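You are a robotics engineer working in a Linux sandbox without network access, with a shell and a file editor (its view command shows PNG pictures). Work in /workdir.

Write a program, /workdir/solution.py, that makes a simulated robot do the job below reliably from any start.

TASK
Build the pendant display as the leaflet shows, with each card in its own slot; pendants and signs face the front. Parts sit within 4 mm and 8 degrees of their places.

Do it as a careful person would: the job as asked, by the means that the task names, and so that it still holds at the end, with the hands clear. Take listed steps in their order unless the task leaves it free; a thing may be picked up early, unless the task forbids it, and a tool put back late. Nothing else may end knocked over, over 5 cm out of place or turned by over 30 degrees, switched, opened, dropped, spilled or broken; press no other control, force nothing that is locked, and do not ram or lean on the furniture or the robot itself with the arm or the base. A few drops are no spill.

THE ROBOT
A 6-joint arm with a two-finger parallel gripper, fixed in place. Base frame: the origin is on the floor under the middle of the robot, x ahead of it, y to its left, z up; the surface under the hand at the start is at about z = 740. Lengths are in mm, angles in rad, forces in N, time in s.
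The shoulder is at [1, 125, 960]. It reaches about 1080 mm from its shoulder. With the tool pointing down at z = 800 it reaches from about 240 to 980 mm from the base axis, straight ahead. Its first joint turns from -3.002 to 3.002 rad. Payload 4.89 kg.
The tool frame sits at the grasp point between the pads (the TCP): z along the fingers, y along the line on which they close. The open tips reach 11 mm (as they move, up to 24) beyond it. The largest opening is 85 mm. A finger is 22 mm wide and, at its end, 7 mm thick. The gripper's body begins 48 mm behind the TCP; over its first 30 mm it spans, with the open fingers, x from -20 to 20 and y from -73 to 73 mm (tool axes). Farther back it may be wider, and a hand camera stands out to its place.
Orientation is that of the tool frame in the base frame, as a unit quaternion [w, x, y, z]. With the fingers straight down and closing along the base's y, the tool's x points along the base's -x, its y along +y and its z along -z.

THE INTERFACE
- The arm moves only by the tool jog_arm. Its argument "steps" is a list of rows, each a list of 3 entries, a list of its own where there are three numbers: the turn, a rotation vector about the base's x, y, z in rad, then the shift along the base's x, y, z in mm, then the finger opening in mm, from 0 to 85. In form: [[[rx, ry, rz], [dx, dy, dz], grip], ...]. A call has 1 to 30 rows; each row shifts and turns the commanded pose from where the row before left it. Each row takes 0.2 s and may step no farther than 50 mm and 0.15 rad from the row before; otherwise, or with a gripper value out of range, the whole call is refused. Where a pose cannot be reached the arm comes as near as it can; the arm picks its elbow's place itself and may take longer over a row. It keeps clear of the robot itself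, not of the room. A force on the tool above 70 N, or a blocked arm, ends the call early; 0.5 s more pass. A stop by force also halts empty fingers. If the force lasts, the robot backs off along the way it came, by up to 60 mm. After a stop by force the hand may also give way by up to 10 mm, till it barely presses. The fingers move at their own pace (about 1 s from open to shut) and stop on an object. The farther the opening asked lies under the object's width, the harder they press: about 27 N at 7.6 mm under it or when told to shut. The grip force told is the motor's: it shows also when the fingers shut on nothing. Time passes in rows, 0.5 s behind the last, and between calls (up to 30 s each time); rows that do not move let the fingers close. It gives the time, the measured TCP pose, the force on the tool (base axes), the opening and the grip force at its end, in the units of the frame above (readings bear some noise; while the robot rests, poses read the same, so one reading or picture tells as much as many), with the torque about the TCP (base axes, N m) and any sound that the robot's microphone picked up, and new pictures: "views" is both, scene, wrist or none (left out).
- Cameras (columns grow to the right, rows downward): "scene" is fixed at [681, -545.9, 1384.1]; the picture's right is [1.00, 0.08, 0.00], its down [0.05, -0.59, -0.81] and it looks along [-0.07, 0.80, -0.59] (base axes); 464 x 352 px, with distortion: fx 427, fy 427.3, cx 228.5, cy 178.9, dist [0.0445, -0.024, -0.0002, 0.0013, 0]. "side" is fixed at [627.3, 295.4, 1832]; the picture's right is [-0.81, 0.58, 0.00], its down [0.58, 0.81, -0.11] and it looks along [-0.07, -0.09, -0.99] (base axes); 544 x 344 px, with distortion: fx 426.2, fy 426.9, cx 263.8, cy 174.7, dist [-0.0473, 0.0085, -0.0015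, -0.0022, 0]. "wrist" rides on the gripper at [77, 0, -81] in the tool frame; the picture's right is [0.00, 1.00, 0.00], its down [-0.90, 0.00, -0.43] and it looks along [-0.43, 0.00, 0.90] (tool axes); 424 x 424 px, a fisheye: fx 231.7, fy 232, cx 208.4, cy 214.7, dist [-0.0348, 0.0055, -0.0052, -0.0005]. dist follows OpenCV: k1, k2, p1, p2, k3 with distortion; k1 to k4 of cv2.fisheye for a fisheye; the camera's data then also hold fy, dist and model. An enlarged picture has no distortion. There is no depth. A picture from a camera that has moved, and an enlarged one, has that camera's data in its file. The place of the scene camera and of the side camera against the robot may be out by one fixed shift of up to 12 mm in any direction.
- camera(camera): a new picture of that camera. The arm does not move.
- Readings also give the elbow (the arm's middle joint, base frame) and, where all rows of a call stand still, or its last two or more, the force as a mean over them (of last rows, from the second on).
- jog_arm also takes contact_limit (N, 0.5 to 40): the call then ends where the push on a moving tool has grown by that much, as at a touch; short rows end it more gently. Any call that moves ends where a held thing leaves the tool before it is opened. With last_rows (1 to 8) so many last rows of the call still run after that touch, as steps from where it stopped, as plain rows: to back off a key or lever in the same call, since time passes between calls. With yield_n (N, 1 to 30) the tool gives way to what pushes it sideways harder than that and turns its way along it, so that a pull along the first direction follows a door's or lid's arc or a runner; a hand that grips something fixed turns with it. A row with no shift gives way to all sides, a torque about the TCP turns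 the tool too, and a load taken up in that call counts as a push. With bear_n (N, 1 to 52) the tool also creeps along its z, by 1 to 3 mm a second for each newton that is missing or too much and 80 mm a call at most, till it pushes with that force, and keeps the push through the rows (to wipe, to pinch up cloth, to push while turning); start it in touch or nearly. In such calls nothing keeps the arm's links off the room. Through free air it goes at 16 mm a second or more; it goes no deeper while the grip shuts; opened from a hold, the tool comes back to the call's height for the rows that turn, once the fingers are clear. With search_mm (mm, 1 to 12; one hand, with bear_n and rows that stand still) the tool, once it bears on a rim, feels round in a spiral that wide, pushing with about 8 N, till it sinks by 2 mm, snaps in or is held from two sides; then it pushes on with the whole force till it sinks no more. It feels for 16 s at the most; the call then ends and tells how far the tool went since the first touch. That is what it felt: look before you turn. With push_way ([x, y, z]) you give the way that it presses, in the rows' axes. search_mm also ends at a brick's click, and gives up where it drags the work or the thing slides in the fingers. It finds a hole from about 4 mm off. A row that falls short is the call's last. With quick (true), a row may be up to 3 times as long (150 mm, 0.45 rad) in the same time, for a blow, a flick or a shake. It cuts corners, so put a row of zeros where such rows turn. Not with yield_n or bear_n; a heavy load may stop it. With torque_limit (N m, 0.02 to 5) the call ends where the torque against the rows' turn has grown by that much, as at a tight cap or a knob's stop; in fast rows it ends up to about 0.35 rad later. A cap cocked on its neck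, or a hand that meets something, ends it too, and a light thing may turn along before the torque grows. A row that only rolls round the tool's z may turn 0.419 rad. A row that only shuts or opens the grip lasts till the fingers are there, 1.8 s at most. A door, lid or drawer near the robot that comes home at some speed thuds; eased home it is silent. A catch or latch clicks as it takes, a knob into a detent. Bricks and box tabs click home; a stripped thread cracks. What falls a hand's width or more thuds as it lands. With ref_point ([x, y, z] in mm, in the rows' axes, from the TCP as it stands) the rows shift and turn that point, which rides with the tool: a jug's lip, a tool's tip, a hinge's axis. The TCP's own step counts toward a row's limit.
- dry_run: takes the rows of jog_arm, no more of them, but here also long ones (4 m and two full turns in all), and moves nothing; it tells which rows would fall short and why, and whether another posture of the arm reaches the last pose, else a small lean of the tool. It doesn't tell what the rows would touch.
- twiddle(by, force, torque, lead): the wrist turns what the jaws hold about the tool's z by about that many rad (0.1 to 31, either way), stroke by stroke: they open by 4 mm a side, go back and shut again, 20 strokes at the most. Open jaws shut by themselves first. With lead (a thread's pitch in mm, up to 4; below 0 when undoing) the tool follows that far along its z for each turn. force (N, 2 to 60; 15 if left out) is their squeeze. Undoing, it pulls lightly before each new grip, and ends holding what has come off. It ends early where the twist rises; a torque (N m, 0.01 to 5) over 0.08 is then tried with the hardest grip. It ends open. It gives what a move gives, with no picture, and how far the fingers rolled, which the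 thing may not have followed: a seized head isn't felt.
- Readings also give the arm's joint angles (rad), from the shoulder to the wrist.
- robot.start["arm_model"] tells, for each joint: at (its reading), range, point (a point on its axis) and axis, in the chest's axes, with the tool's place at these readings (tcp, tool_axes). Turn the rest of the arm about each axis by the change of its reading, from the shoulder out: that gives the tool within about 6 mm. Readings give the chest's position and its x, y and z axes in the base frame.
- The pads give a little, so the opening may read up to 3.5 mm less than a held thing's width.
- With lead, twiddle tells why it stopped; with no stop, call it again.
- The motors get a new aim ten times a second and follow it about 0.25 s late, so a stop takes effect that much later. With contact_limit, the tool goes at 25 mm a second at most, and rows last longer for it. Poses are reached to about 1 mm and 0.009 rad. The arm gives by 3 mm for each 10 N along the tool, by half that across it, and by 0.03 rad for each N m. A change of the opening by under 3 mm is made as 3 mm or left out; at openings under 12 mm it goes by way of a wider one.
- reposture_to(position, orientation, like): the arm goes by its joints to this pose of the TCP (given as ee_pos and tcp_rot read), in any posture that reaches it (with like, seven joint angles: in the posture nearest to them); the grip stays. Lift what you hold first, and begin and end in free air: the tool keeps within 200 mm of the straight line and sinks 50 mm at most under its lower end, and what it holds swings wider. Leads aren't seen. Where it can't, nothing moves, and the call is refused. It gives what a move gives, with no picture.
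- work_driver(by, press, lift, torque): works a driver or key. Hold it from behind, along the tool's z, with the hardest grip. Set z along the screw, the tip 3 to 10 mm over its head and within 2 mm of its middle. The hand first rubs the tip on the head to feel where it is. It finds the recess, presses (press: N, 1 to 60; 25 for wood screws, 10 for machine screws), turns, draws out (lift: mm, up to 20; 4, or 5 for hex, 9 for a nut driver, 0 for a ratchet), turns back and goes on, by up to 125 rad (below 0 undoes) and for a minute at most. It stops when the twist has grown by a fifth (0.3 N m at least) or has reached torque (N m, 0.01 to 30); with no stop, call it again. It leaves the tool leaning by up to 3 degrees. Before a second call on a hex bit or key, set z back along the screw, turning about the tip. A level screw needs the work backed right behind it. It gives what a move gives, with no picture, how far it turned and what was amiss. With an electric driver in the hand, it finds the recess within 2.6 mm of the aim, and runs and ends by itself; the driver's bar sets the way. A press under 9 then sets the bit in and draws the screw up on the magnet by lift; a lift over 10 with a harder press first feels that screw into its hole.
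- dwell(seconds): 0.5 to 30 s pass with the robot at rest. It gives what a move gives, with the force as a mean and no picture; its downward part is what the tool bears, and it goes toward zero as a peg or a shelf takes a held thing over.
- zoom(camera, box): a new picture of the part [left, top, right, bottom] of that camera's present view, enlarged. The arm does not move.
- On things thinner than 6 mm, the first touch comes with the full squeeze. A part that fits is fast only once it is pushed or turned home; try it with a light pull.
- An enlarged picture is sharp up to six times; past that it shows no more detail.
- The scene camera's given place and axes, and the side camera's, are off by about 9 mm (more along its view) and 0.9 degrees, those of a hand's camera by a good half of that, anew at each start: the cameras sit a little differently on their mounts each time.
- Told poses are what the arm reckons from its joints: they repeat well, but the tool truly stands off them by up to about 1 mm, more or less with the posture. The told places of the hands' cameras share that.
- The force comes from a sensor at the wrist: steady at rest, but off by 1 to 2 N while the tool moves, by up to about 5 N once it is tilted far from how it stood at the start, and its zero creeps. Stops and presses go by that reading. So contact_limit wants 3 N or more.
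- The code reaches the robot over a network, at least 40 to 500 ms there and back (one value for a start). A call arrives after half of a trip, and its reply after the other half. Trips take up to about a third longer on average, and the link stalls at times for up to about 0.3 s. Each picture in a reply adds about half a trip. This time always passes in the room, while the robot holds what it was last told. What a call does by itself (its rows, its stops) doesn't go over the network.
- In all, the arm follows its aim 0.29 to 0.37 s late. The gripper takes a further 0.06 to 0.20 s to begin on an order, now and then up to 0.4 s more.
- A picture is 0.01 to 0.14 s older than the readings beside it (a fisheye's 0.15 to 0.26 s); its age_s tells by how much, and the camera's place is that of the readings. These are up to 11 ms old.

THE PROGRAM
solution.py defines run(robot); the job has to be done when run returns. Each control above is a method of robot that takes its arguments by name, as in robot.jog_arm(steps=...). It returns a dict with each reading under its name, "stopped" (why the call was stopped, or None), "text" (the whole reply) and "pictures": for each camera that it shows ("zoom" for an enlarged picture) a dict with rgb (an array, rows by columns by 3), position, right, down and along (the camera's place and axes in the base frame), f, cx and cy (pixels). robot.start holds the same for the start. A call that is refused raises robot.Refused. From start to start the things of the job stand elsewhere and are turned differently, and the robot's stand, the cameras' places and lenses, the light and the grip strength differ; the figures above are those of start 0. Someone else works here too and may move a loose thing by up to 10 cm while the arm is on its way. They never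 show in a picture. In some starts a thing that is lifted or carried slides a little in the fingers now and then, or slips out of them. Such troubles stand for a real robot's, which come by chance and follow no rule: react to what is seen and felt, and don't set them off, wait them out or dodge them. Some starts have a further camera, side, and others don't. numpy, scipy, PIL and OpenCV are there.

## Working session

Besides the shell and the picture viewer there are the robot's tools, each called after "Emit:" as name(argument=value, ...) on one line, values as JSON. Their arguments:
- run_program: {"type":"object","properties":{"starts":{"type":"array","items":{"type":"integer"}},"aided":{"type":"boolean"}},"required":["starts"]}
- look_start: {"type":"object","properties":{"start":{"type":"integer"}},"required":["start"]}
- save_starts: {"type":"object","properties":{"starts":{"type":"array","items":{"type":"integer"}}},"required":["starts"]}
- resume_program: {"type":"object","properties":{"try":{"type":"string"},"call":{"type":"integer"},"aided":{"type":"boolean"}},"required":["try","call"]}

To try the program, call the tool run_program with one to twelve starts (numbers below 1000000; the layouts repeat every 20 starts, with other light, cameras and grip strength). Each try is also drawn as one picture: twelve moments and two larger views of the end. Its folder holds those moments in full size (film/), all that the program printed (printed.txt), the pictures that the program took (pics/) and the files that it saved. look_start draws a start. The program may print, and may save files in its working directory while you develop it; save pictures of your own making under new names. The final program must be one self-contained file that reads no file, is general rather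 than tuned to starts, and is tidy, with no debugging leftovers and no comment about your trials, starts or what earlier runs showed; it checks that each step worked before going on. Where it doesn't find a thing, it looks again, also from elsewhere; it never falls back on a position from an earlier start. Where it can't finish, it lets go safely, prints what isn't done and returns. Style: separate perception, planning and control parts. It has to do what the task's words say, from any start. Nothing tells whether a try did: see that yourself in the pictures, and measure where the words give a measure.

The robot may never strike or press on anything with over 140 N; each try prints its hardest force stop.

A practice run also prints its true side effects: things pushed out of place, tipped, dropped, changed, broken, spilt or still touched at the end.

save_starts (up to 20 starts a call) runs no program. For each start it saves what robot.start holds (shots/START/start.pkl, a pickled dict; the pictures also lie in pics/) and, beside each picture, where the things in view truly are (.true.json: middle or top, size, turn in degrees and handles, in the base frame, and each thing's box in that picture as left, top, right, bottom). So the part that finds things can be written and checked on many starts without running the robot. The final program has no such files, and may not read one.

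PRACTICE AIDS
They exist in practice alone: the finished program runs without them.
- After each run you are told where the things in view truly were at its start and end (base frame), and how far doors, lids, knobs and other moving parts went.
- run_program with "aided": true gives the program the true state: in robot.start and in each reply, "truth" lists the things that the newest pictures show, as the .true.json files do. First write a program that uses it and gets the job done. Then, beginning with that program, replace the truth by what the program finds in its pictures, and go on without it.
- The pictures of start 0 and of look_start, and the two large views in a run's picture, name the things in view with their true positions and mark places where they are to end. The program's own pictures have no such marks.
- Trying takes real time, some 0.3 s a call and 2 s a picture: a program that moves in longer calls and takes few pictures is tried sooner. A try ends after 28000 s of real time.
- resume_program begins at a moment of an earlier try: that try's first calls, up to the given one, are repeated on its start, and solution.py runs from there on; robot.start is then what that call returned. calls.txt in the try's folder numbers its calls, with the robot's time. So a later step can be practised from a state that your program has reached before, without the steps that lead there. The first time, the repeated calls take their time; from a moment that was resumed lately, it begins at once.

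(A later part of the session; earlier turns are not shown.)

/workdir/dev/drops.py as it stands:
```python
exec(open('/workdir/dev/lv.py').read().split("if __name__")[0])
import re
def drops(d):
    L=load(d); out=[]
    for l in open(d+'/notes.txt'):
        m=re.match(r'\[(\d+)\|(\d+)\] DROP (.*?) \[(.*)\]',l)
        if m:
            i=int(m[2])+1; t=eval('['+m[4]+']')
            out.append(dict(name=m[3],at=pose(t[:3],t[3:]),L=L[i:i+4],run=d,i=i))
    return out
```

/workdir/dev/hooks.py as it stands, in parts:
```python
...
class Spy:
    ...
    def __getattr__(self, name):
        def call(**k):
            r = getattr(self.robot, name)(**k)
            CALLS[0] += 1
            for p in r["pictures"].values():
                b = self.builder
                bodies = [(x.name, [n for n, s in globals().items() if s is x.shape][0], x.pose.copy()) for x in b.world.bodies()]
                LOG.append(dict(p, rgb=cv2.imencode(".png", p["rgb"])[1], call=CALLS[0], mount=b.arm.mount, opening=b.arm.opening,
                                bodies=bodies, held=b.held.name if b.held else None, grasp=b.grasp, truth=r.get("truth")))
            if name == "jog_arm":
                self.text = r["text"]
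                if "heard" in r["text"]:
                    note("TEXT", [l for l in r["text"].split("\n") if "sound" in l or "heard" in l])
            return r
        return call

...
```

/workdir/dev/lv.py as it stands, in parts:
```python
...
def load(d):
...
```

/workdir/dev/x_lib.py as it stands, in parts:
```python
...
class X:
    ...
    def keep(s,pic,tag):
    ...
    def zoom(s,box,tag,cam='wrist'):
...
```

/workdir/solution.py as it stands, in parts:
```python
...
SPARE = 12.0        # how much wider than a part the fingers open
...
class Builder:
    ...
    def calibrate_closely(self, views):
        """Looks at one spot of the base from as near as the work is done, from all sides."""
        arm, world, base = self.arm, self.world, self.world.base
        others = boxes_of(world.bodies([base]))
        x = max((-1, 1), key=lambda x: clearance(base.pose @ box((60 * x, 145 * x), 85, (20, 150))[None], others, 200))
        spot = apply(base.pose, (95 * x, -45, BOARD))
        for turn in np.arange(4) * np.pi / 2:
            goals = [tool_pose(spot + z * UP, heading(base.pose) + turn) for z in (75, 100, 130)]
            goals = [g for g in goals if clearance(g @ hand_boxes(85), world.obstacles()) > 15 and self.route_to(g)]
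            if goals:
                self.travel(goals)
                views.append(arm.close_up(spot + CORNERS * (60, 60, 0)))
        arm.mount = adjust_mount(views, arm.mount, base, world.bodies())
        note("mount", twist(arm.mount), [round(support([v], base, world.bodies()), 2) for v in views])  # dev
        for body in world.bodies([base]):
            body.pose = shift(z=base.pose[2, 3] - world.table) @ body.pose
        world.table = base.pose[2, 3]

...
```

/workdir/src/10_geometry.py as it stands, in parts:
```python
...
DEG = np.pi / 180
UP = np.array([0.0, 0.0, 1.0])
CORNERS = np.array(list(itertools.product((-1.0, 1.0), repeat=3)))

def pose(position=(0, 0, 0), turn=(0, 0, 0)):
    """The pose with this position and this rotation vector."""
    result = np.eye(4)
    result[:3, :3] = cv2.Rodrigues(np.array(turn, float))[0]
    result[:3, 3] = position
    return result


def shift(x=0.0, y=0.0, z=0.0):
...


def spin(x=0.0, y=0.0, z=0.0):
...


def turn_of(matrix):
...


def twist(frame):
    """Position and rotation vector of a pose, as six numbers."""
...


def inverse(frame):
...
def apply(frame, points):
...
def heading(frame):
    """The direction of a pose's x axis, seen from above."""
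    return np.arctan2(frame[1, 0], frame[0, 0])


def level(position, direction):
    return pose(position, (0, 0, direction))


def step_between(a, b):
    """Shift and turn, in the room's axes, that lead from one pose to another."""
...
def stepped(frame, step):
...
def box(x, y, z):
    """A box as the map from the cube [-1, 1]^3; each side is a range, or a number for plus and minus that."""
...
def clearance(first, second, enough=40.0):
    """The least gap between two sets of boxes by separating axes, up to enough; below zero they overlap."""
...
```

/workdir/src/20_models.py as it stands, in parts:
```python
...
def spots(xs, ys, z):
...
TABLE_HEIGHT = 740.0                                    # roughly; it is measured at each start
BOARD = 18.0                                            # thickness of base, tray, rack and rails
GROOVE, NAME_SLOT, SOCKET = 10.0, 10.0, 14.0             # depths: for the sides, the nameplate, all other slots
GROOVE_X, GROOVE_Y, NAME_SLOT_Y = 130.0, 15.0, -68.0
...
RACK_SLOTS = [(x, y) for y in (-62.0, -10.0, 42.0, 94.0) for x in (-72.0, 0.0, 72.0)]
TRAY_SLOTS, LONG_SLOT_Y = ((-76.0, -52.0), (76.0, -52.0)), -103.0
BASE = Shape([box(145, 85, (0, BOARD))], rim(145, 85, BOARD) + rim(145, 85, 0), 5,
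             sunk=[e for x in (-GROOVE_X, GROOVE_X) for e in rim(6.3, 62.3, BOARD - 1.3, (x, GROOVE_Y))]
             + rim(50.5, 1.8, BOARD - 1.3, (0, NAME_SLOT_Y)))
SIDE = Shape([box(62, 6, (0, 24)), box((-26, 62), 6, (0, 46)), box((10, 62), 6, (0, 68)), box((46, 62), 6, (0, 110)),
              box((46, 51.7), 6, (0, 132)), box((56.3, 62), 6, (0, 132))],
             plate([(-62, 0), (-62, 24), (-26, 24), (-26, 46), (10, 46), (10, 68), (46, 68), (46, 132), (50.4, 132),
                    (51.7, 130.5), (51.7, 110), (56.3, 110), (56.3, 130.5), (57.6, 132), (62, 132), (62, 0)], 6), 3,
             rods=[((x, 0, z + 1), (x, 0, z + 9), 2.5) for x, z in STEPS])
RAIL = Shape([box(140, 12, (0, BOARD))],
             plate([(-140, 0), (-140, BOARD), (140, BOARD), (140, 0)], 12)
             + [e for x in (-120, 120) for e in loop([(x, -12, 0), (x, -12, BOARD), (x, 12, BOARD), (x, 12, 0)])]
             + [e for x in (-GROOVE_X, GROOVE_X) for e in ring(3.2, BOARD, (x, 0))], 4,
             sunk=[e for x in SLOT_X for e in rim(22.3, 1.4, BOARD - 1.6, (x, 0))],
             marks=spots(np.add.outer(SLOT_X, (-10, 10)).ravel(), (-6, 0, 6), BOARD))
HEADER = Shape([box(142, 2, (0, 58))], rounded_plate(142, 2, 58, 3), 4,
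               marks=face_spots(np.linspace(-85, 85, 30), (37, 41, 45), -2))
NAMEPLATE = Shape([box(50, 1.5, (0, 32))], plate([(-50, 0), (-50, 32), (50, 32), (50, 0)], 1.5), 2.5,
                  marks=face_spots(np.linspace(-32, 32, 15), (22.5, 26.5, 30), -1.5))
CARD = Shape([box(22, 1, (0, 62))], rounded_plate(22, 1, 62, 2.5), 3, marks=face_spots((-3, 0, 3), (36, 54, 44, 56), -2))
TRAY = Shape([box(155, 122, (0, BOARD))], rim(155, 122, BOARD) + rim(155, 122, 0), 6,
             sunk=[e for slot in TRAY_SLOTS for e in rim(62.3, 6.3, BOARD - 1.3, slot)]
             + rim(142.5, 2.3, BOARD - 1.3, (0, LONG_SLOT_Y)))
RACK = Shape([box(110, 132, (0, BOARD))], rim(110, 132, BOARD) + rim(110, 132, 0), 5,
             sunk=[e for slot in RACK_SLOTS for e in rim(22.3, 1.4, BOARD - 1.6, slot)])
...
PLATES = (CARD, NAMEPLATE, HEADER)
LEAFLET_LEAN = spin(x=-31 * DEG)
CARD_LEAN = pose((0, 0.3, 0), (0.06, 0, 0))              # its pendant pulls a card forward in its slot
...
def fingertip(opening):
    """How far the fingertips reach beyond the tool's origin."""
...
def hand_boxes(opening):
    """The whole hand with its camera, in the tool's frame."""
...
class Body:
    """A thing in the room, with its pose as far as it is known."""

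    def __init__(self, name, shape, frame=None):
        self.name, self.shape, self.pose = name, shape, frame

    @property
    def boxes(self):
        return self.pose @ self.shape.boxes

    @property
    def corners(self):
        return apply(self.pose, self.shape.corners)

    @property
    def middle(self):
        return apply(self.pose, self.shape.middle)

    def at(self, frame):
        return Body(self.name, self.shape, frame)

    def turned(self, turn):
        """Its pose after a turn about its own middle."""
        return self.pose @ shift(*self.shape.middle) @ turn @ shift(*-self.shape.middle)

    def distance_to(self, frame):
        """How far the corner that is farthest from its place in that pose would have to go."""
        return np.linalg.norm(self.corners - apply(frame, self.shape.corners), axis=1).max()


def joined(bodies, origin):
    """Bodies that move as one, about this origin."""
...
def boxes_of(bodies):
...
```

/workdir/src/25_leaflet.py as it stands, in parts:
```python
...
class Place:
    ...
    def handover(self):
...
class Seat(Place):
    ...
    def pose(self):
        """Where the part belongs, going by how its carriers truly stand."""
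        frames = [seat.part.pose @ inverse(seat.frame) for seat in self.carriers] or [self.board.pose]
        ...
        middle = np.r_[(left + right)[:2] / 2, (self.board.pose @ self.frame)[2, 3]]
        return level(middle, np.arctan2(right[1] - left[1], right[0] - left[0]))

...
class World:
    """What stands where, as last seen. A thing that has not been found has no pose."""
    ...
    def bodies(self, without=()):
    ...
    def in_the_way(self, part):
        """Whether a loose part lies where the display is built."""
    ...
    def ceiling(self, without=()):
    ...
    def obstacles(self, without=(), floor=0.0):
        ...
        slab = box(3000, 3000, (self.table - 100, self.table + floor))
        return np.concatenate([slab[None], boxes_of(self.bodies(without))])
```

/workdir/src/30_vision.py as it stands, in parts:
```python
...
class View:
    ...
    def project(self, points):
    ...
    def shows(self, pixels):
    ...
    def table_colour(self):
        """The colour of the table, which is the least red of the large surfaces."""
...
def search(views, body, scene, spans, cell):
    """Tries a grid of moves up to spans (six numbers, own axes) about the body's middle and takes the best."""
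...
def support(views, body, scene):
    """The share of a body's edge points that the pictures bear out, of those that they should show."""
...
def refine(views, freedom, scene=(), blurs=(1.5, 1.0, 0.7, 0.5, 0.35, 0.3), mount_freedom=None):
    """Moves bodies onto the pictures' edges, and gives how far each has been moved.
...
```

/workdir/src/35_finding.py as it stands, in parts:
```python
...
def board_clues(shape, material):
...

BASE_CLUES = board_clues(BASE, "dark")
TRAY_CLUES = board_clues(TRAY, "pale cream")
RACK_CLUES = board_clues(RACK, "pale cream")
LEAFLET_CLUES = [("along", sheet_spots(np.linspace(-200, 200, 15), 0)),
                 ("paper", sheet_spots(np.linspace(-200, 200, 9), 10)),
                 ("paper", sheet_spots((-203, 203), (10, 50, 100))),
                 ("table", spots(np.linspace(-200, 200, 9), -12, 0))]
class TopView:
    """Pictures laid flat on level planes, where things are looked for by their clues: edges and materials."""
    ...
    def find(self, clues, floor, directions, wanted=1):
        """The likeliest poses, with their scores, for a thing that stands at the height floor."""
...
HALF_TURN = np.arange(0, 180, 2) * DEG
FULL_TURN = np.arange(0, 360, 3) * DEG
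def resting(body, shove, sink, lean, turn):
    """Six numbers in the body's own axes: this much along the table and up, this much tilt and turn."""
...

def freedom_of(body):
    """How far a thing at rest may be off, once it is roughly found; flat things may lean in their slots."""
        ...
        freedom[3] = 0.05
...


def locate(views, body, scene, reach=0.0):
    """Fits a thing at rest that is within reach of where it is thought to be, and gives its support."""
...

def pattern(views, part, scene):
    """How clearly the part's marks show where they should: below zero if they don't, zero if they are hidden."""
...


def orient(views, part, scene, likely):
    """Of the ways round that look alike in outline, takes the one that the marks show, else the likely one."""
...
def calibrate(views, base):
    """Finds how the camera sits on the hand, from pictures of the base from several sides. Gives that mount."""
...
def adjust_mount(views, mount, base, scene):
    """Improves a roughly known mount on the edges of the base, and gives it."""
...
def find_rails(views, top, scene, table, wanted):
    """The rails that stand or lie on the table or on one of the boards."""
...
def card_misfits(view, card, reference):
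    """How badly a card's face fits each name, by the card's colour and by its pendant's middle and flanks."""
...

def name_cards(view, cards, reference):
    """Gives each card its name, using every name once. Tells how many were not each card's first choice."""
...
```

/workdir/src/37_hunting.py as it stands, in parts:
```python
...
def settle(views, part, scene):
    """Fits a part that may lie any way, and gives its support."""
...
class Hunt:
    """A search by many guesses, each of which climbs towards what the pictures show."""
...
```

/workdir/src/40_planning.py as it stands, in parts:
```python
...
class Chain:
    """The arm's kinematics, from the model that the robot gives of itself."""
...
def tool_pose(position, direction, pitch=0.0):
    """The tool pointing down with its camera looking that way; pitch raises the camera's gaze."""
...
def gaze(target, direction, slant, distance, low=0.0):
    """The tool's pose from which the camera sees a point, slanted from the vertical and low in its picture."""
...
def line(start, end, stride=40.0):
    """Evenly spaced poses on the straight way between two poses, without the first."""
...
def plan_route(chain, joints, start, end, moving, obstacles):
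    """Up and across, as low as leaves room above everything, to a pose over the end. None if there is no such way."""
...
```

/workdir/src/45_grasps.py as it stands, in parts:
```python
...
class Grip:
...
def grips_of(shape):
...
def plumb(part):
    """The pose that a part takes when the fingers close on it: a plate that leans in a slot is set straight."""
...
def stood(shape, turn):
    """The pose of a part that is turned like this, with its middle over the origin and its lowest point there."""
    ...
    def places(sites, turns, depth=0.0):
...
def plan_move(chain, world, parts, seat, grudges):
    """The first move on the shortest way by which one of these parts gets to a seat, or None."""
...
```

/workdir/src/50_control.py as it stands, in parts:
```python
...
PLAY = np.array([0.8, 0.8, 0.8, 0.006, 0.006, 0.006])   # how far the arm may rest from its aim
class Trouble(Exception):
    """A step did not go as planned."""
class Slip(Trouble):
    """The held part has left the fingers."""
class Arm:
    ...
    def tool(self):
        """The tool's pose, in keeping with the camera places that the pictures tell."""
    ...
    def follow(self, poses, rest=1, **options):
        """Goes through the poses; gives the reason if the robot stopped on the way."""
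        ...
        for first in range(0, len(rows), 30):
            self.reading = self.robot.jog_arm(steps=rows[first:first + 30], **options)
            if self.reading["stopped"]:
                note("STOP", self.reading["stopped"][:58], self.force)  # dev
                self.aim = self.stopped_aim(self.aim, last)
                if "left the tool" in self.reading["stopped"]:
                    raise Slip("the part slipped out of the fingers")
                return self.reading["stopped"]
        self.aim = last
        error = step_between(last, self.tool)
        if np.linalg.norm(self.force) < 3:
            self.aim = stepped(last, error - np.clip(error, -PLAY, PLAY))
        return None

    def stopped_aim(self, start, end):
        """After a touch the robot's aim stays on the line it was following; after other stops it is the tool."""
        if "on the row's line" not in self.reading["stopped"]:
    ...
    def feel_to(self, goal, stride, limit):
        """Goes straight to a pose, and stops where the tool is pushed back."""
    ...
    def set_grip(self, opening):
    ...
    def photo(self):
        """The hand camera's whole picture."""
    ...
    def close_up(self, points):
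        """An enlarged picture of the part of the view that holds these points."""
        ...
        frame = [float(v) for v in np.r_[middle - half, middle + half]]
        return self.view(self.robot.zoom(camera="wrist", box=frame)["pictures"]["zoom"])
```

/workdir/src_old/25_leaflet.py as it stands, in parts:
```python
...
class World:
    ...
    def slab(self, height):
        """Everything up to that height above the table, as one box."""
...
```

```bash
cd /workdir; cat > /tmp/ed.py <<'E'
def edit(p,*pairs):
    s=open(p).read()
    for a,b in pairs:
        if isinstance(a,tuple):
            i=s.index(a[0]); j=s.index(a[1],i) if a[1] else len(s); s=s[:i]+b+s[j:]
        else:
            assert a in s,(p,a); s=s.replace(a,b)
    open(p,'w').write(s)
E
cp /tmp/ed.py dev/ed.py; python3 - <<'E'
exec(open('/workdir/dev/ed.py').read())
edit('src/25_leaflet.py',('''    @property
    def way(self):
        return self.handover[:3, 2]
''','''    @property
    def way(self):
        return self.handover[:3, 2]

    def holds(self, part):
        """Whether a part sits in this seat; a rail may lie either way round."""
        frames = [part.pose] + [part.turned(spin(z=np.pi))] * (part.shape is RAIL)
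        near = np.linalg.norm(part.middle - part.at(self.pose).middle) < 3.8
        return near and any(np.linalg.norm(step_between(frame, self.pose)[3:]) < 7.8 * DEG for frame in frames)
'''))
edit('src/50_control.py',
('''            self.reading = self.robot.jog_arm(steps=rows[first:first + 30], **options)
            if self.reading["stopped"]:
                note("STOP", self.reading["stopped"][:58], self.force)  # dev
                self.aim = self.stopped_aim(self.aim, last)
                if "left the tool" in self.reading["stopped"]:
                    raise Slip("the part slipped out of the fingers")
                return self.reading["stopped"]
        self.aim = last
        error = step_between(last, self.tool)
        if np.linalg.norm(self.force) < 3:
            self.aim = stepped(last, error - np.clip(error, -PLAY, PLAY))
        return None
''','''            self.reading = self.robot.jog_arm(steps=rows[first:first + 30], **options)
            stop = self.reading["stopped"]
            if stop:
                note("STOP", stop[:58], self.force)  # dev
                break
        error = step_between(last, self.tool) * (np.linalg.norm(self.force) < 3)
        self.aim = self.stopped_aim(self.aim, last) if stop else stepped(last, error - np.clip(error, -PLAY, PLAY))
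        if self.held_width and ("left the tool" in (stop or "") or not self.holds(self.held_width)):
            raise Slip("the part slipped out of the fingers")
        return stop

    def holds(self, width):
        """Whether the shut fingers have something that wide between them."""
        return max(width - 5, 0.4 * width) < self.reading["opening"] < width + 3
'''),
('''        return self.view(self.robot.zoom(camera="wrist", box=frame)["pictures"]["zoom"])
''','''        return self.view(self.robot.zoom(camera="wrist", box=frame)["pictures"]["zoom"])

    def look(self, points):
        """Pictures of these points from where the hand is."""
        view = self.close_up(points)
        pixels = view.project(points)
        return [view] + ([self.photo()] if ((pixels < -20) | (pixels > view.size + 20)).any() else [])


class Pilot(Arm):
    """Takes the hand, and what it holds, through the room as it is known. A floor is a least height to keep."""

    def __init__(self, robot, world):
        super().__init__(robot)
        self.world = world
        self.held = self.grasp = None

    def moving_boxes(self):
        hand = hand_boxes(max(self.grip, self.opening))
        return np.concatenate([hand, inverse(self.grasp) @ self.held.shape.boxes]) if self.held else hand

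    def route_to(self, goal, floor):
        obstacles = self.world.obstacles([self.held], floor)
        return plan_route(self.chain, self.joints, self.aim, goal, self.moving_boxes(), obstacles)

    def fly(self, route):
        stop = self.follow(route)
        if stop:
            raise Trouble(f"the arm was stopped on its way ({stop})")

    def travel_over(self, goal):
        """Goes to a pose above the goal. What it holds is carried low; the empty hand stays over everything."""
        high = [] if self.held else [self.world.ceiling() - self.world.table]
        route = next(filter(None, (self.route_to(goal, floor) for floor in high + [25.0])), None)
        if not route:
            raise Trouble("there is no free way for the arm")
        self.fly(route)

    def visit(self, goals, floor):
        """Goes to the first of these poses that is free and within reach. Tells whether there was one."""
        obstacles = self.world.obstacles([self.held], min(floor, 150))
        for goal in goals:
            route = clearance(goal @ self.moving_boxes(), obstacles) > 10 and self.route_to(goal, floor)
            if route:
                self.fly(route + line(route[-1], goal))
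                return True
        return False

    def look_at(self, target, direction, slant, distance, floor=60.0, low=0):
        """Turns the camera on a point, from about that direction. Tells whether it could."""
        return self.visit([gaze(target, direction + turn, (slant + more) * DEG, distance + back, low * DEG)
                           for back in (0, 70) for turn in (0, -0.4, 0.4, -0.8, 0.8) for more in (0, 12, -12)], floor)
'''))
E
cat > src/55_survey.py <<'E'


# ======================================================================
# Perception: where to look, at the start and whenever something is amiss
# ======================================================================

class Surveyor:
    """Keeps the world up to date, moving the camera as needed."""

    def __init__(self, pilot, world, scene_picture):
        self.pilot, self.world = pilot, world
        origin, sight = np.array(scene_picture["position"]), np.array(scene_picture["along"])
        self.centre = origin + sight * (TABLE_HEIGHT - origin[2]) / sight[2]

    def pictures(self, target, looks, floor, points=None, low=0):
        """One picture, enlarged if points are given, for each (direction, slant, distance) within reach."""
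        return [self.pilot.photo() if points is None else self.pilot.close_up(points)
                for look in looks if self.pilot.look_at(target, *look, floor, low)]

    # ---- finding everything

    def survey(self):
        """Finds all things. Where one is missing, it looks again from other places."""
        for turn in (0.0, 0.45, -0.45):
            self.world.forget()
            try:
                return self.survey_from(turn)
            except Trouble as trouble:
                print(f"Looking again: {trouble}.")
        raise Trouble("not all parts could be found")

    def survey_from(self, turn):
        pilot, world = self.pilot, self.world
        outward = bearing(self.centre)
        sideways = np.array([-np.sin(outward), np.cos(outward), 0])
        wide = [view for offset in (300, 0, -300)
                for view in self.pictures(self.centre + offset * sideways, [(outward + turn, 25, 470)], 280)]
        self.find_boards(wide, world.boards)
        base = world.base
        looks = [(bearing(base.middle) + turn + side * DEG, slant, 370) for side, slant in ((-95, 12), (95, 20), (0, 42))]
        close = self.pictures(base.middle, looks, 190, base.corners)
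        wide.append(pilot.photo())
        pilot.mount = calibrate(close, base)
        note("mount", twist(pilot.mount), [round(support([v], base, ()), 2) for v in close])  # dev
        if len(close) < 2 or support(close, base, ()) < 0.5:
            raise Trouble("the base is not to be seen")
        world.table = base.pose[2, 3]
        for view in wide:
            view.mount = pilot.mount
        top = self.find_boards(wide, [world.tray, world.rack])
        world.leaflet.pose = top.find(LEAFLET_CLUES, world.table, FULL_TURN)[0][1] @ LEAFLET_LEAN
        wide += self.pictures(world.tray.middle, [(bearing(world.tray.middle) + turn, 10, 360)], 190)
        self.read_tray(wide)
        rails = find_rails(wide + close, TopView(wide, self.centre, 600), world.bodies(), world.table, 3)
        if len(rails) < 3:
            raise Trouble("a rail is missing")
        world.parts += rails
        self.read_rack(wide, turn)
        self.calibrate_closely(close)
        for rail in rails:
            note("rail pattern", pattern(wide, rail, world.bodies()))  # dev
            if (rail.pose[2, 2] < 0.99 or pattern(wide, rail, world.bodies()) < 0.05) and not self.examine(rail):
                raise Trouble("a rail is missing")

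    def find_boards(self, views, boards):
        top = TopView(views, self.centre, 600)
        for board in boards:
            board.pose = top.find(BOARD_CLUES[board.name], self.world.table, HALF_TURN)[0][1]
        return top

    def read_board(self, views, board, contents):
        """Finds which way round a board stands, by the parts (name, shape, pose on it) that it should hold."""
        locate(views, board, self.world.bodies(), 7)
        fits = []
        for frame in (board.pose, board.pose @ spin(z=np.pi)):
            parts = [Body(name, shape, frame @ place) for name, shape, place in contents]
            reach = 0 if board.shape is RACK else 4
            fits.append((np.mean([locate(views, part, [board] + parts, reach) for part in parts]), frame, parts))
        fit, board.pose, parts = max(fits, key=lambda fit: fit[0])
        note(board.name, [round(fit[0], 2) for fit in fits])  # dev
        if fit < 0.45:
            raise Trouble(f"the {board.name} does not hold its parts")
        self.world.parts += parts
        return parts

    def read_tray(self, views):
        sides = [("side", SIDE, shift(*slot, BOARD - SOCKET)) for slot in TRAY_SLOTS]
        self.read_board(views, self.world.tray, sides + [("header", HEADER, level((0, LONG_SLOT_Y, BOARD - SOCKET), np.pi))])

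    def read_rack(self, views, turn):
        rack = self.world.rack
        contents = [("card", CARD, shift(*slot, BOARD - SOCKET)) for slot in RACK_SLOTS]
        *cards, _ = parts = self.read_board(views, rack, contents + [("nameplate", NAMEPLATE, shift(0, -110.5, 17))])
        fronts = []
        for side in (0, 0.35, -0.35):
            fronts += self.pictures(apply(rack.pose, (0, 16, 35)), [(heading(rack.pose) + np.pi / 2 + turn + side, 38, 330)],
                                    60, apply(rack.pose, spots((-105, 105), (-120, 110), 50)))
            for part in parts:
                locate(fronts + views, part, self.world.bodies())
            if fronts and name_cards(fronts, cards, views[1].table_colour) == 0:
                return
        if not fronts:
            raise Trouble("the cards can't be seen from their front")

    def calibrate_closely(self, views):
        """Looks at one spot of the base from as near as the work is done, from all sides."""
        pilot, world, base = self.pilot, self.world, self.world.base
        others = boxes_of(world.bodies([base]))
        x = max((-1, 1), key=lambda x: clearance(base.pose @ box((60 * x, 145 * x), 85, (20, 150))[None], others, 200))
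        spot = apply(base.pose, (95 * x, -45, BOARD))
        for turn in np.arange(4) * np.pi / 2:
            if pilot.visit([tool_pose(spot + z * UP, heading(base.pose) + turn) for z in (75, 100, 130)], 25):
                views.append(pilot.close_up(spot + CORNERS * (60, 60, 0)))
        pilot.mount = adjust_mount(views, pilot.mount, base, world.bodies())
        note("mount", twist(pilot.mount), [round(support([v], base, world.bodies()), 2) for v in views])  # dev
        for body in world.bodies([base]):
            body.pose = shift(z=base.pose[2, 3] - world.table) @ body.pose
        world.table = base.pose[2, 3]

    # ---- measuring from where the hand is

    def fit_board(self, views, board, reach):
        """Fits a board within reach of its place, and takes what is on it along. Tells whether it is there."""
        world = self.world
        riders = world.riders(board, [self.pilot.held])
        members = [board] + [part for part in riders if reach > 20 or part in world.built and part.shape not in PLATES]
        group, scene = joined(members, board.pose), world.bodies(members + riders * (reach > 20))
        for spread, turn, cell in ((reach, 0.6, 5.0),) * (reach > 20) + ((min(reach, 6), 0.04, 1.0),) * (reach > 0):
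            search(views, group, scene, resting(group, spread, 0, 0, turn), cell)
        refine(views, {group: resting(group, 2.0, 0.4, 1e-5, 0.02)}, scene)
        fit, move = support(views, group, scene), group.pose @ inverse(board.pose)
        note(board.name, round(fit, 2), twist(inverse(board.pose) @ group.pose))  # dev
        if fit > 0.5:
            for body in [board] + riders:
                body.pose = move @ body.pose
        return fit > 0.5

    def fit_loose(self, part, reach):
        """Fits a part that is about to be gripped. Tells whether it is there."""
        world, rack = self.world, self.world.rack
        slot = min((shift(*slot, BOARD - SOCKET) for slot in RACK_SLOTS), key=lambda s: part.distance_to(rack.pose @ s))
        if part.shape is not CARD or part.distance_to(rack.pose @ slot) > 8:
            return locate(self.pilot.look(part.corners), part, world.bodies(), reach) > 0.45
        views = self.pilot.look(part.middle + CORNERS * (45, 45, 30))
        found = self.fit_board(views, rack, reach)
        part.pose = rack.pose @ slot @ CARD_LEAN
        refine(views, {part: (0.1, 0.3, 0.1, 0.01, 0.002, 0.005)}, world.bodies())
        note("card", round(support(views, part, world.bodies()), 2))  # dev
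        found = found and support(views, part, world.bodies()) > 0.3
        part.pose = rack.pose @ slot
        return found

    def fit_held(self, views, grasp, regular):
        """Finds how the held part sits in the fingers, which took it by that grasp."""
        pilot, part = self.pilot, self.pilot.held
        part.pose = pilot.tool @ inverse(grasp)
        pads = pilot.tool @ shift(z=fingertip(pilot.opening) - 4)
        group, scene = joined([part], pads), self.world.bodies([part])
        if not regular:
            search(views, group, scene, np.array([3, 0, 3, 0, 0.2, 0]), 1.5)
        elif part.shape is RAIL:
            search(views, group, scene, np.array([4, 0, 7, 0, 0.05, 0]), 1.0)
        refine(views, {group: SLACK[part.shape] if regular else (1.5, 0.5, 1.5, 0.02, 0.04, 0.02)}, scene)
        note("held", round(support(views, group, scene), 2), twist(inverse(pads) @ group.pose))  # dev
        part.pose = group.pose @ inverse(pads) @ part.pose
        pilot.grasp = inverse(part.pose) @ pilot.tool

    # ---- checking, and looking again

    def faulty(self, filled):
        """Looks at (seat, part) pairs from the display's front, and gives those that are not right."""
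        world, faults = self.world, []
        points = np.concatenate([part.at(seat.pose).corners for seat, part in filled])
        middle = (points.min(0) + points.max(0)) / 2
        look = heading(world.base.pose) + np.pi / 2 + 0.3, 42, 200 + 0.4 * np.linalg.norm(np.ptp(points, axis=0))
        views = self.pictures(middle, [look], 60, np.r_[points, middle + CORNERS * (55, 55, 10)], low=14)
        self.fit_board(views, world.base, 3)
        for seat, part in filled:
            part.pose = seat.pose @ (CARD_LEAN if part.shape is CARD else np.eye(4))
            fit = fit_seated(views, part, world.bodies())
            note("SEATED", seat.name, round(fit, 2), twist(inverse(seat.pose) @ part.pose))  # dev
            if fit < 0.45 or not seat.holds(part):
                faults.append((seat, part))
            elif part.shape in PLATES:
                part.pose = seat.pose
        return faults

    def examine(self, part):
        """Looks closely at a part from both sides and finds which way round it is. Tells whether it is there."""
        across = part.pose[:3, 1 if abs(part.pose[2, 1]) < 0.7 else 2]
        looks = [(bearing(across) + turn + 0.35, 38, 230 + 0.5 * part.shape.half.max()) for turn in (0, np.pi)]
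        views = self.pictures(part.middle, looks, 100, np.r_[part.corners, part.middle + CORNERS * 45], low=14)
        if len(views) < 2:
            views += self.pictures(part.middle, [(bearing(part.middle), 10, 300)], 100, part.corners, low=14)
        scene, fits = self.world.bodies([part]), []
        for quarter in range(2 if part.shape is RAIL else 1):
            guess = part.at(part.turned(spin(x=quarter * np.pi / 2)))
            search(views, guess, scene, np.array([4, 4, 4, 0, 0, 0]), 2.0)
            fits.append((settle(views, guess, scene), guess))
        fit, guess = max(fits, key=lambda fit: fit[0])
        note("examine", part.name, [round(f[0], 2) for f in fits], twist(inverse(part.pose) @ guess.pose))  # dev
        if fit > 0.55:
            orient(views, guess, scene, part.likely)
            part.pose = part.likely = guess.pose
        return fit > 0.55

    def refit(self, views):
        """Brings the boards and the loose rails up to date, in case they have been moved."""
        world = self.world
        for board in world.boards:
            if sum(view.shows(view.project(board.middle)) for view in views) > 1:
                self.fit_board(views, board, 6) or self.fit_board(views, board, 110)
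        for rail in world.loose:
            if rail.shape is RAIL and rail.pose is not None and rail is not self.pilot.held:
                guess = rail.at(rail.pose)
                if locate(views, guess, world.bodies([rail]), 14) > max(0.6, support(views, rail, world.bodies()) + 0.1):
                    rail.pose = guess.pose

    def look_round(self, target, turns):
        target = np.r_[target[:2], self.world.table + 15]
        looks = [(bearing(target) + turn * DEG, slant, 330) for turn, slant in turns]
        views = self.pictures(target, looks, 190, low=14)
        self.refit(views)
        return views

    def find_again(self, part, hints):
        """Finds a part that is not where it should be, looking from ever more sides. hints are likely poses."""
        last, views, wrong = part.at(part.pose), [], []
        for spread, turns in ((60, ((-100, 22), (0, 0), (0, 35), (100, 22))), (90, ((-50, 40), (50, 40), (180, 20))),
                              (140, ((-140, 35), (140, 35), (20, 10)))):
            part.pose = None
            views = views[-2:] + self.look_round(last.middle, turns)
            guesses = Hunt(views, last, self.world.bodies(), self.world.table, spread).run(hints)
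            for _ in range(2):
                guess = next((g for g in guesses if all(np.linalg.norm(g.middle - w) > 15 for w in wrong)), guesses[0])
                part.pose, part.likely = guess.pose, last.pose
                if self.examine(part):
                    return
                wrong.append(guess.middle)
        part.pose = None
        raise Trouble(f"the {part.name} can't be found")
E
cat > src/60_job.py <<'E'


# ======================================================================
# Control: picking a part up and setting it down
# ======================================================================

ENTRY = 9.0         # how far over the rim of its place a part is lined up
PROBES = [(0, 0), (0, -4.5), (0, 0), (-1.5, 0), (1.5, 0), (0, 1.3), (0, -1.3), (-3, 0), (3, 0), (-1.5, 1.3), (1.5, -1.3),
          (1.5, 1.3), (-1.5, -1.3), (-4.5, 0), (4.5, 0), (-6, 0), (6, 0)]


class Handler:
    """Carries out moves, by sight and by touch."""

    def __init__(self, pilot, surveyor):
        self.pilot, self.surveyor = pilot, surveyor

    def carry_out(self, move):
        """Takes the part to its place. If it won't go there, it is put back where it was."""
        pilot = self.pilot
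        origin = self.pick(move)
        taken = pilot.grasp
        for last_try in (False, True):
            try:
                self.align(move, taken)
                self.lower(move.place)
                return self.release(move.grip)
            except Slip:
                raise
            except Trouble as trouble:
                note("TROUBLE", trouble)  # dev
                pilot.feel_to(shift(z=40) @ pilot.aim, 4.0, 15)
                if last_try:
                    pilot.travel_over(shift(z=30) @ origin)
                    pilot.feel_to(origin, 3.0, 5)
                    self.release(move.grip)
                    raise
                self.surveyor.look_round(move.place.pose[:3, 3], ((-60, 15), (60, 15)))

    def pick(self, move):
        """Grips a part and lifts it. Gives the tool's pose at the grip."""
        pilot, part, grip = self.pilot, move.part, move.grip
        part.pose, pilot.grip = move.start, grip.width + SPARE
        hover = part.pose @ grip.tool @ shift(z=-grip.standoff)
        pilot.travel_over(hover)
        if pilot.aim[2, 3] > hover[2, 3] + 5 and pilot.feel_to(hover, 20.0, 8):
            raise Trouble(f"the hand met something on its way to the {part.name}")
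        for reach in (6, 0):
            before = part.pose  # dev
            if not self.surveyor.fit_loose(part, reach):
                raise Trouble(f"the {part.name} is not where it was")
            note("pick", part.name, twist(inverse(before) @ part.pose))  # dev
            if pilot.feel_to(shift(z=3 * grip.by_edges) @ plumb(part) @ grip.tool, 4.0, 6):
                raise Trouble(f"the fingers met something at the {part.name}")
        if grip.by_edges:
            self.touch_down(grip)
        pilot.set_grip(0)
        note("grip", pilot.reading["opening"], pilot.force)  # dev
        if not pilot.holds(grip.width):
            raise Trouble(f"the {part.name} is not between the fingers")
        origin, off = pilot.aim, twist(inverse(plumb(part) @ grip.tool) @ pilot.tool) * (1, 0, 1, 0, 1, 0)
        pilot.held, pilot.held_width, pilot.grasp = part, grip.width, grip.tool @ pose(off[:3], off[3:])
        if pilot.feel_to(shift(z=22) @ pilot.tool, 2.0, 15):
            raise Trouble(f"the {part.name} does not come free")
        return origin

    def touch_down(self, grip):
        """Feels for what a thin part lies on, and backs off as far as the fingertips advance when they shut."""
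        pilot = self.pilot
        advance = fingertip(grip.width) - fingertip(grip.width + SPARE)
        if pilot.feel_to(shift(z=-advance - 7) @ pilot.aim, 0.8, 3):
            note("touch", pilot.tool[2, 3], pilot.aim[2, 3], pilot.force)  # dev
            pilot.follow([pilot.aim @ shift(z=-0.8 * advance)])

    def align(self, move, taken):
        """Brings the held part over its place, seeing both in the same pictures."""
        pilot, part, place = self.pilot, move.part, move.place

        def entry(height=ENTRY):
            return shift(*place.way * (place.depth + height)) @ place.handover

        pilot.travel_over(entry(ENTRY + 12) @ pilot.grasp)
        for attempt in range(4):
            part.pose = pilot.tool @ inverse(pilot.grasp)
            goal = part.at(place.handover).corners
            feet = goal[:, 2] < goal[:, 2].min() + 6
            views = pilot.look(np.r_[part.corners, goal[feet].mean(0) + CORNERS * (40, 40, 10)])
            if not self.surveyor.fit_board(views, place.board, 0 if attempt else 5):
                raise Trouble(f"the {place.board.name} is not where it was")
            self.surveyor.fit_held(views, taken, move.grip.regular)
            miss = np.abs((part.corners - part.at(entry()).corners)[feet, :2]).max()
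            note("miss", round(miss, 2), twist(inverse(entry()) @ part.pose))  # dev
            if attempt and miss < (0.9 if place.depth else 3):
                break
            if attempt:
                pilot.aim = stepped(pilot.aim, 0.6 * step_between(pilot.aim, pilot.tool))
            if pilot.feel_to(entry() @ pilot.grasp, 4.0, 6):
                raise Trouble(f"the {part.name} met something over its place")

    def lower(self, place):
        """Lowers the part till it stops. Where it lands on a slot's rim, it is lifted and tried a little aside."""
        pilot, part, way = self.pilot, self.pilot.held, place.way
        goal, start, slide = part.at(place.handover), pilot.aim, 0.0
        across = goal.pose[:3, 1]
        for x, y in PROBES if place.depth else PROBES[:1]:
            above = shift(*np.cross(across, way) * x + across * y) @ start
            pilot.follow(line(pilot.aim, shift(*way * ((start - pilot.aim)[:3, 3] @ way)) @ pilot.aim, 8) + [above])
            touched = pilot.feel_to(shift(*-way * (ENTRY + place.depth + place.drop + 5)) @ above, 1.4, 6)
            part.pose = pilot.tool @ inverse(pilot.grasp)
            height = (part.middle - goal.middle) @ way
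            note("down", (x, y), bool(touched), twist(inverse(goal.pose) @ part.pose), round(height, 1), pilot.force)  # dev
            if height < slide + (place.leeway if place.depth else 8):
                if place.drop:
                    pilot.follow([shift(z=max(-height, 2)) @ pilot.aim])
                part.pose = part.likely = place.pose
                return
            slide = max(slide, height - place.depth)
        raise Trouble(f"the {part.name} does not go into its place")

    def release(self, grip):
        """Opens the fingers and draws them off the part."""
        pilot = self.pilot
        pilot.held, pilot.held_width = None, 0.0
        pilot.set_grip(grip.width + SPARE)
        pilot.follow(line(pilot.aim, pilot.aim @ shift(z=-grip.standoff), 8))

    def back_off(self, grip):
        """After a trouble: lets go where the hand is, noting where the part was last, and draws back."""
        pilot = self.pilot
        if pilot.held:
            pilot.held.pose = pilot.held.likely = pilot.tool @ inverse(pilot.grasp)
        self.release(grip)


# ======================================================================
# The job
# ======================================================================

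class Builder:
    """Fills the seats in the leaflet's order."""

    MOVES = 14      # for one seat, at most

    def __init__(self, robot):
        self.world = World()
        self.pilot = Pilot(robot, self.world)
        self.surveyor = Surveyor(self.pilot, self.world, robot.start["pictures"]["scene"])
        self.handler = Handler(self.pilot, self.surveyor)

    def build(self):
        self.surveyor.survey()
        for seat in self.world.seats:
            self.fill(seat)

    def next_move(self, seat, grudges):
        """A move towards the seat. What lies where the display is built goes first."""
        world, chain = self.world, self.pilot.chain
        intruders = [part for part in world.loose if world.in_the_way(part)]
        fitting = [part for part in intruders or world.loose if part.name == seat.kind]
        move = plan_move(chain, world, fitting, seat, grudges) or plan_move(chain, world, intruders, None, grudges)
        if not move:
            raise Trouble(f"there is no room to grip the {(intruders or fitting)[0].name}")
        return move

    def fill(self, seat):
        grudges = collections.Counter()
        for _ in range(self.MOVES):
            move = self.next_move(seat, grudges)
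            part, hints = move.part, [move.start, move.place.pose]
            note("MOVE", seat.name, part.name, round(move.cost, 1), type(move.place).__name__, twist(move.place.frame), move.place.drop, twist(move.grip.tool))  # dev
            try:
                self.handler.carry_out(move)
                if move.place is seat and not self.surveyor.faulty([(seat, part)]):
                    seat.part = part
                    return
                found = self.surveyor.examine(part)
            except Trouble as trouble:
                print(f"{seat.name}: {trouble}.")
                note("TROUBLE", trouble)  # dev
                self.handler.back_off(move.grip)
                found = not isinstance(trouble, Slip) and self.surveyor.examine(part)
                grudges.update({move.grip: 3, move.place.frame.tobytes(): 3 * (move.place is not seat)})
            if not found:
                self.surveyor.find_again(part, hints)
            if part.name == seat.kind and seat.holds(part):
                seat.part = part
                return
        raise Trouble(f"the {seat.name} does not get into its seat")


def run(robot):
    builder = Builder(robot)
    builder.build()
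E
python3 - <<'E'
exec(open('/workdir/dev/ed.py').read())
edit('src/10_geometry.py',('''def level(position''','''def bearing(vector):
    return np.arctan2(vector[1], vector[0])


def level(position'''),('    return np.arctan2(frame[1, 0], frame[0, 0])','    return bearing(frame[:3, 0])'))
edit('src/20_models.py',('''    """A thing in the room, with its pose as far as it is known."""''','''    """A thing in the room, with its pose as far as it is known; likely is a pose that tells its way round."""'''),
("        self.name, self.shape, self.pose = name, shape, frame\n","        self.name, self.shape, self.pose, self.likely = name, shape, frame, frame\n"))
edit('src/25_leaflet.py',('''    @property
    def built(self):''','''    def forget(self):
        self.parts = []
        for body in self.bodies():
            body.pose = None

    @property
    def built(self):'''),
("        return np.concatenate([slab[None], boxes_of(self.bodies(without))])","        return np.concatenate([slab[None]] + [body.boxes for body in self.bodies(without)])"),
("np.arctan2(right[1] - left[1], right[0] - left[0])","bearing(right - left)"))
edit('src/35_finding.py',(("BASE_CLUES =","LEAFLET_CLUES"),'''BOARD_CLUES = {"base": board_clues(BASE, "dark"), "tray": board_clues(TRAY, "pale cream"),
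               "rack": board_clues(RACK, "pale cream")}
'''),
("def pattern(",'''def fit_seated(views, part, scene):
    """Fits a part that should be in its seat but may sit high, and gives its support."""
    lean = 0.06 if part.shape in PLATES else 0.005
    freedom = (0.6, 0.3, 0.3, lean, 0.004, 0.004)
    high = part.at(part.pose @ shift(z=11))
    search(views, part, scene, np.array([1, 0, 0, 2 * lean, 0, 0]), 0.8)
    refine(views, {part: freedom}, scene)
    others = [body for body in scene if body is not part]
    search(views, high, others, np.array([2, 0, 4, lean, 0, 0]), 1.0)
    refine(views, {high: freedom}, others)
    fit, rival = support(views, part, others), support(views, high, others)
    note("rival", round(rival, 2))  # dev
    return fit if rival < fit + 0.1 else 0.0


def pattern('''),
("def freedom_of(body):",'''# How far a part may have moved in a regular grip, in the tool's axes.
SLACK = {CARD: (0.05, 0.3, 0.05, 0.002, 0.001, 0.003), NAMEPLATE: (0.3, 0.3, 0.1, 0.002, 0.002, 0.003),
         SIDE: (0.5, 0.3, 0.3, 0.002, 0.003, 0.003), RAIL: (2, 0.4, 1, 0.004, 0.02, 0.004),
         HEADER: (2, 0.4, 1, 0.004, 0.02, 0.004)}


def freedom_of(body):'''),
(("def name_cards",None),'''def name_cards(views, cards, table_colour):
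    """Gives each card its name, using every name once. Tells how many were not each card's first choice."""
    costs = 0
    for view in views:
        table = [card_misfits(view, card, table_colour * view.table_colour[1] / table_colour[1]) for card in cards]
        costs = costs + np.array([list(row.values()) for row in table])
    choices = linear_sum_assignment(costs)[1]
    for card, choice in zip(cards, choices):
        card.name = list(table[0])[choice]
    note("names", (choices != costs.argmin(1)).sum(), np.diff(np.sort(costs, 1)[:, :2]).min())  # dev
    return int((choices != costs.argmin(1)).sum())
'''))
edit('dev/hooks.py',("mount=b.arm.mount, opening=b.arm.opening","mount=b.pilot.mount, opening=b.pilot.opening"),("held=b.held.name if b.held else None, grasp=b.grasp","held=b.pilot.held.name if b.pilot.held else None, grasp=b.pilot.grasp"),('''            if name == "jog_arm":
                self.text = r["text"]
                if "heard" in r["text"]:
                    note("TEXT", [l for l in r["text"].split("\\n") if "sound" in l or "heard" in l])
''',''))
E
cat > tmp/t31.py <<'E'
exec(open('/workdir/dev/drops.py').read())
def note(*a): pass
for sh in (SIDE,RAIL,HEADER,NAMEPLATE,CARD):
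    t=time.time(); print(len(grips_of(sh)),round(time.time()-t,1),end='; ')
def world_of(e):
    w=World(); B=bodies(e)
    for b in B:
        if b.name in('base','tray','rack','leaflet'): getattr(w,b.name).pose=b.pose
        else: w.parts.append(b)
    w.table=w.base.pose[2,3]; return w
def show_move(m,t):
    if not m: print('   None %.1fs'%(time.time()-t)); return
    lean=lambda f:round(np.arccos(-(f@m.grip.tool)[2,2])/DEG)
    print('   %.1fs'%(time.time()-t),round(m.cost,1),type(m.place).__name__,m.place.board.name,twist(m.place.frame).round(1),m.place.drop,'w',m.grip.width,'at',m.grip.tool[:3,3].round(),'lean',lean(m.start),lean(m.place.handover))
if __name__=='__main__':
  print()
  L=load('runs/011_start11'); chain=Chain(pickle.load(open('shots/11/start.pkl','rb'))); w=world_of(L[13])
  spot=level((w.base.middle+w.rack.middle)/2*[1,1,0]+[-150,-60,w.table],0.7)
  for i,seat in enumerate(w.seats):
    part=[p for p in w.loose if p.name==seat.kind][0]; home=part.pose
    t=time.time(); m=plan_move(chain,w,[p for p in w.loose if p.name==seat.kind],seat,collections.Counter())
    if i not in (0,2,5,17,18): m.part.pose=seat.pose; seat.part=m.part; continue
    print(seat.name); show_move(m,t)
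    for turn in [spin(x=np.pi/2)]+[spin(x=np.pi)]*(i==2)+[spin(y=np.pi/2)]*(i==0):
        part.pose=spot@stood(part.shape,turn); print('  lying',turn_of(turn).round(1))
        for _ in range(4):
            t=time.time(); m=plan_move(chain,w,[part],seat,collections.Counter()); show_move(m,t)
            if not m or m.place is seat: break
            part.pose=m.place.pose
    part.pose=seat.pose; seat.part=part
E
python3 tmp/t31.py
```

```text
174 0.1; 1512 0.7; 528 0.3; 660 0.3; 110 0.1; 
left side
   0.0s 0.2 Seat base [-130.    15.     8.     0.     0.     1.6] 0.0 w 12.0 at [20.  0. 70.] lean 0 0
  lying [1.6 0.  0. ]
   0.6s 26.4 Place base [ 0.  0. 18.  0.  0.  0.] 0.0 w 16 at [ 54.  21. 117.] lean 30 60
   0.0s 0.2 Seat base [-130.    15.     8.     0.     0.     1.6] 0.0 w 12.0 at [20.  0. 70.] lean 0 0
  lying [0.  1.6 0. ]
   0.2s 19.3 Place base [ 0.  0. 18.  0.  0.  0.] 0.0 w 12.0 at [ 3.  0. 71.] lean 45 45
   0.0s 0.2 Seat base [-130.    15.     8.     0.     0.     1.6] 0.0 w 12.0 at [20.  0. 70.] lean 0 0
bottom rail
   0.1s 0.0 Seat base [  0. -31.  32.   0.   0.   0.] 0.0 w 24.0 at [-0.  0. 29.] lean 0 0
  lying [1.6 0.  0. ]
   0.6s 17.5 Place tray [  0. 104.  18.   0.   0.   0.] 3.0 w 18.0 at [-30.  27.   9.] lean 0 47
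   0.0s 0.0 Seat base [  0. -31.  32.   0.   0.   0.] 0.0 w 24.0 at [-0.  0. 29.] lean 0 0
  lying [3.1 0.  0. ]
   8.3s 30.3 Place tray [  0.  113.   30.    1.6   0.    0. ] 10.0 w 24.0 at [-30.  -0. -15.] lean 0 63
   0.5s 16.7 Place tray [  0. 104.  18.   0.   0.   0.] 3.0 w 18.0 at [-0. 27.  9.] lean 0 47
   0.0s 0.0 Seat base [  0. -31.  32.   0.   0.   0.] 0.0 w 24.0 at [-0.  0. 29.] lean 0 0
black ring card
   0.0s 0.2 Seat base [-90.  41.  80.   0.   0.   0.] 0.0 w 2.0 at [-0.  0. 74.] lean 0 0
  lying [1.6 0.  0. ]
   0.1s 20.4 Place rack [ 0.  94.   4.   0.   0.   3.1] 0.0 w 44 at [ 0. 23. 63.] lean 45 45
   0.0s 0.1 Seat base [-90.  41.  80.   0.   0.   0.] 0.0 w 2.0 at [-0.  0. 74.] lean 0 0
header
   0.0s 0.3 Seat base [  0.  69. 110.   0.   0.   0.] 0.0 w 4.0 at [-0.  0. 66.] lean 0 0
  lying [1.6 0.  0. ]
   0.3s 20.8 Place tray [  29.  -103.   146.    -2.2    0.     2.2] 0.0 w 58.0 at [-17.  18.  29.] lean 60 30
   0.1s 20.5 Place tray [   0.  -103.     4.     0.     0.     3.1] 0.0 w 4.0 at [-42.   0.  67.] lean 45 45
   0.0s 0.3 Seat base [  0.  69. 110.   0.   0.   0.] 0.0 w 4.0 at [-0.  0. 66.] lean 0 0
nameplate
   0.1s 2.1 Seat base [  0. -68.   8.   0.   0.   0.] 0.0 w 3.0 at [-0.  0. 48.] lean 0 9
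  lying [1.6 0.  0. ]
   0.3s 19.8 Place tray [ -16.  -103.    54.     0.     1.6    0. ] 0.0 w 32.0 at [-16.  24.  16.] lean 45 45
   0.1s 19.3 Place tray [  50. -103.    4.    0.    0.    0.] 0.0 w 3.0 at [-17.   0.  45.] lean 45 45
   0.1s 2.0 Seat base [  0. -68.   8.   0.   0.   0.] 0.0 w 3.0 at [-0.  0. 48.] lean 0 9
```

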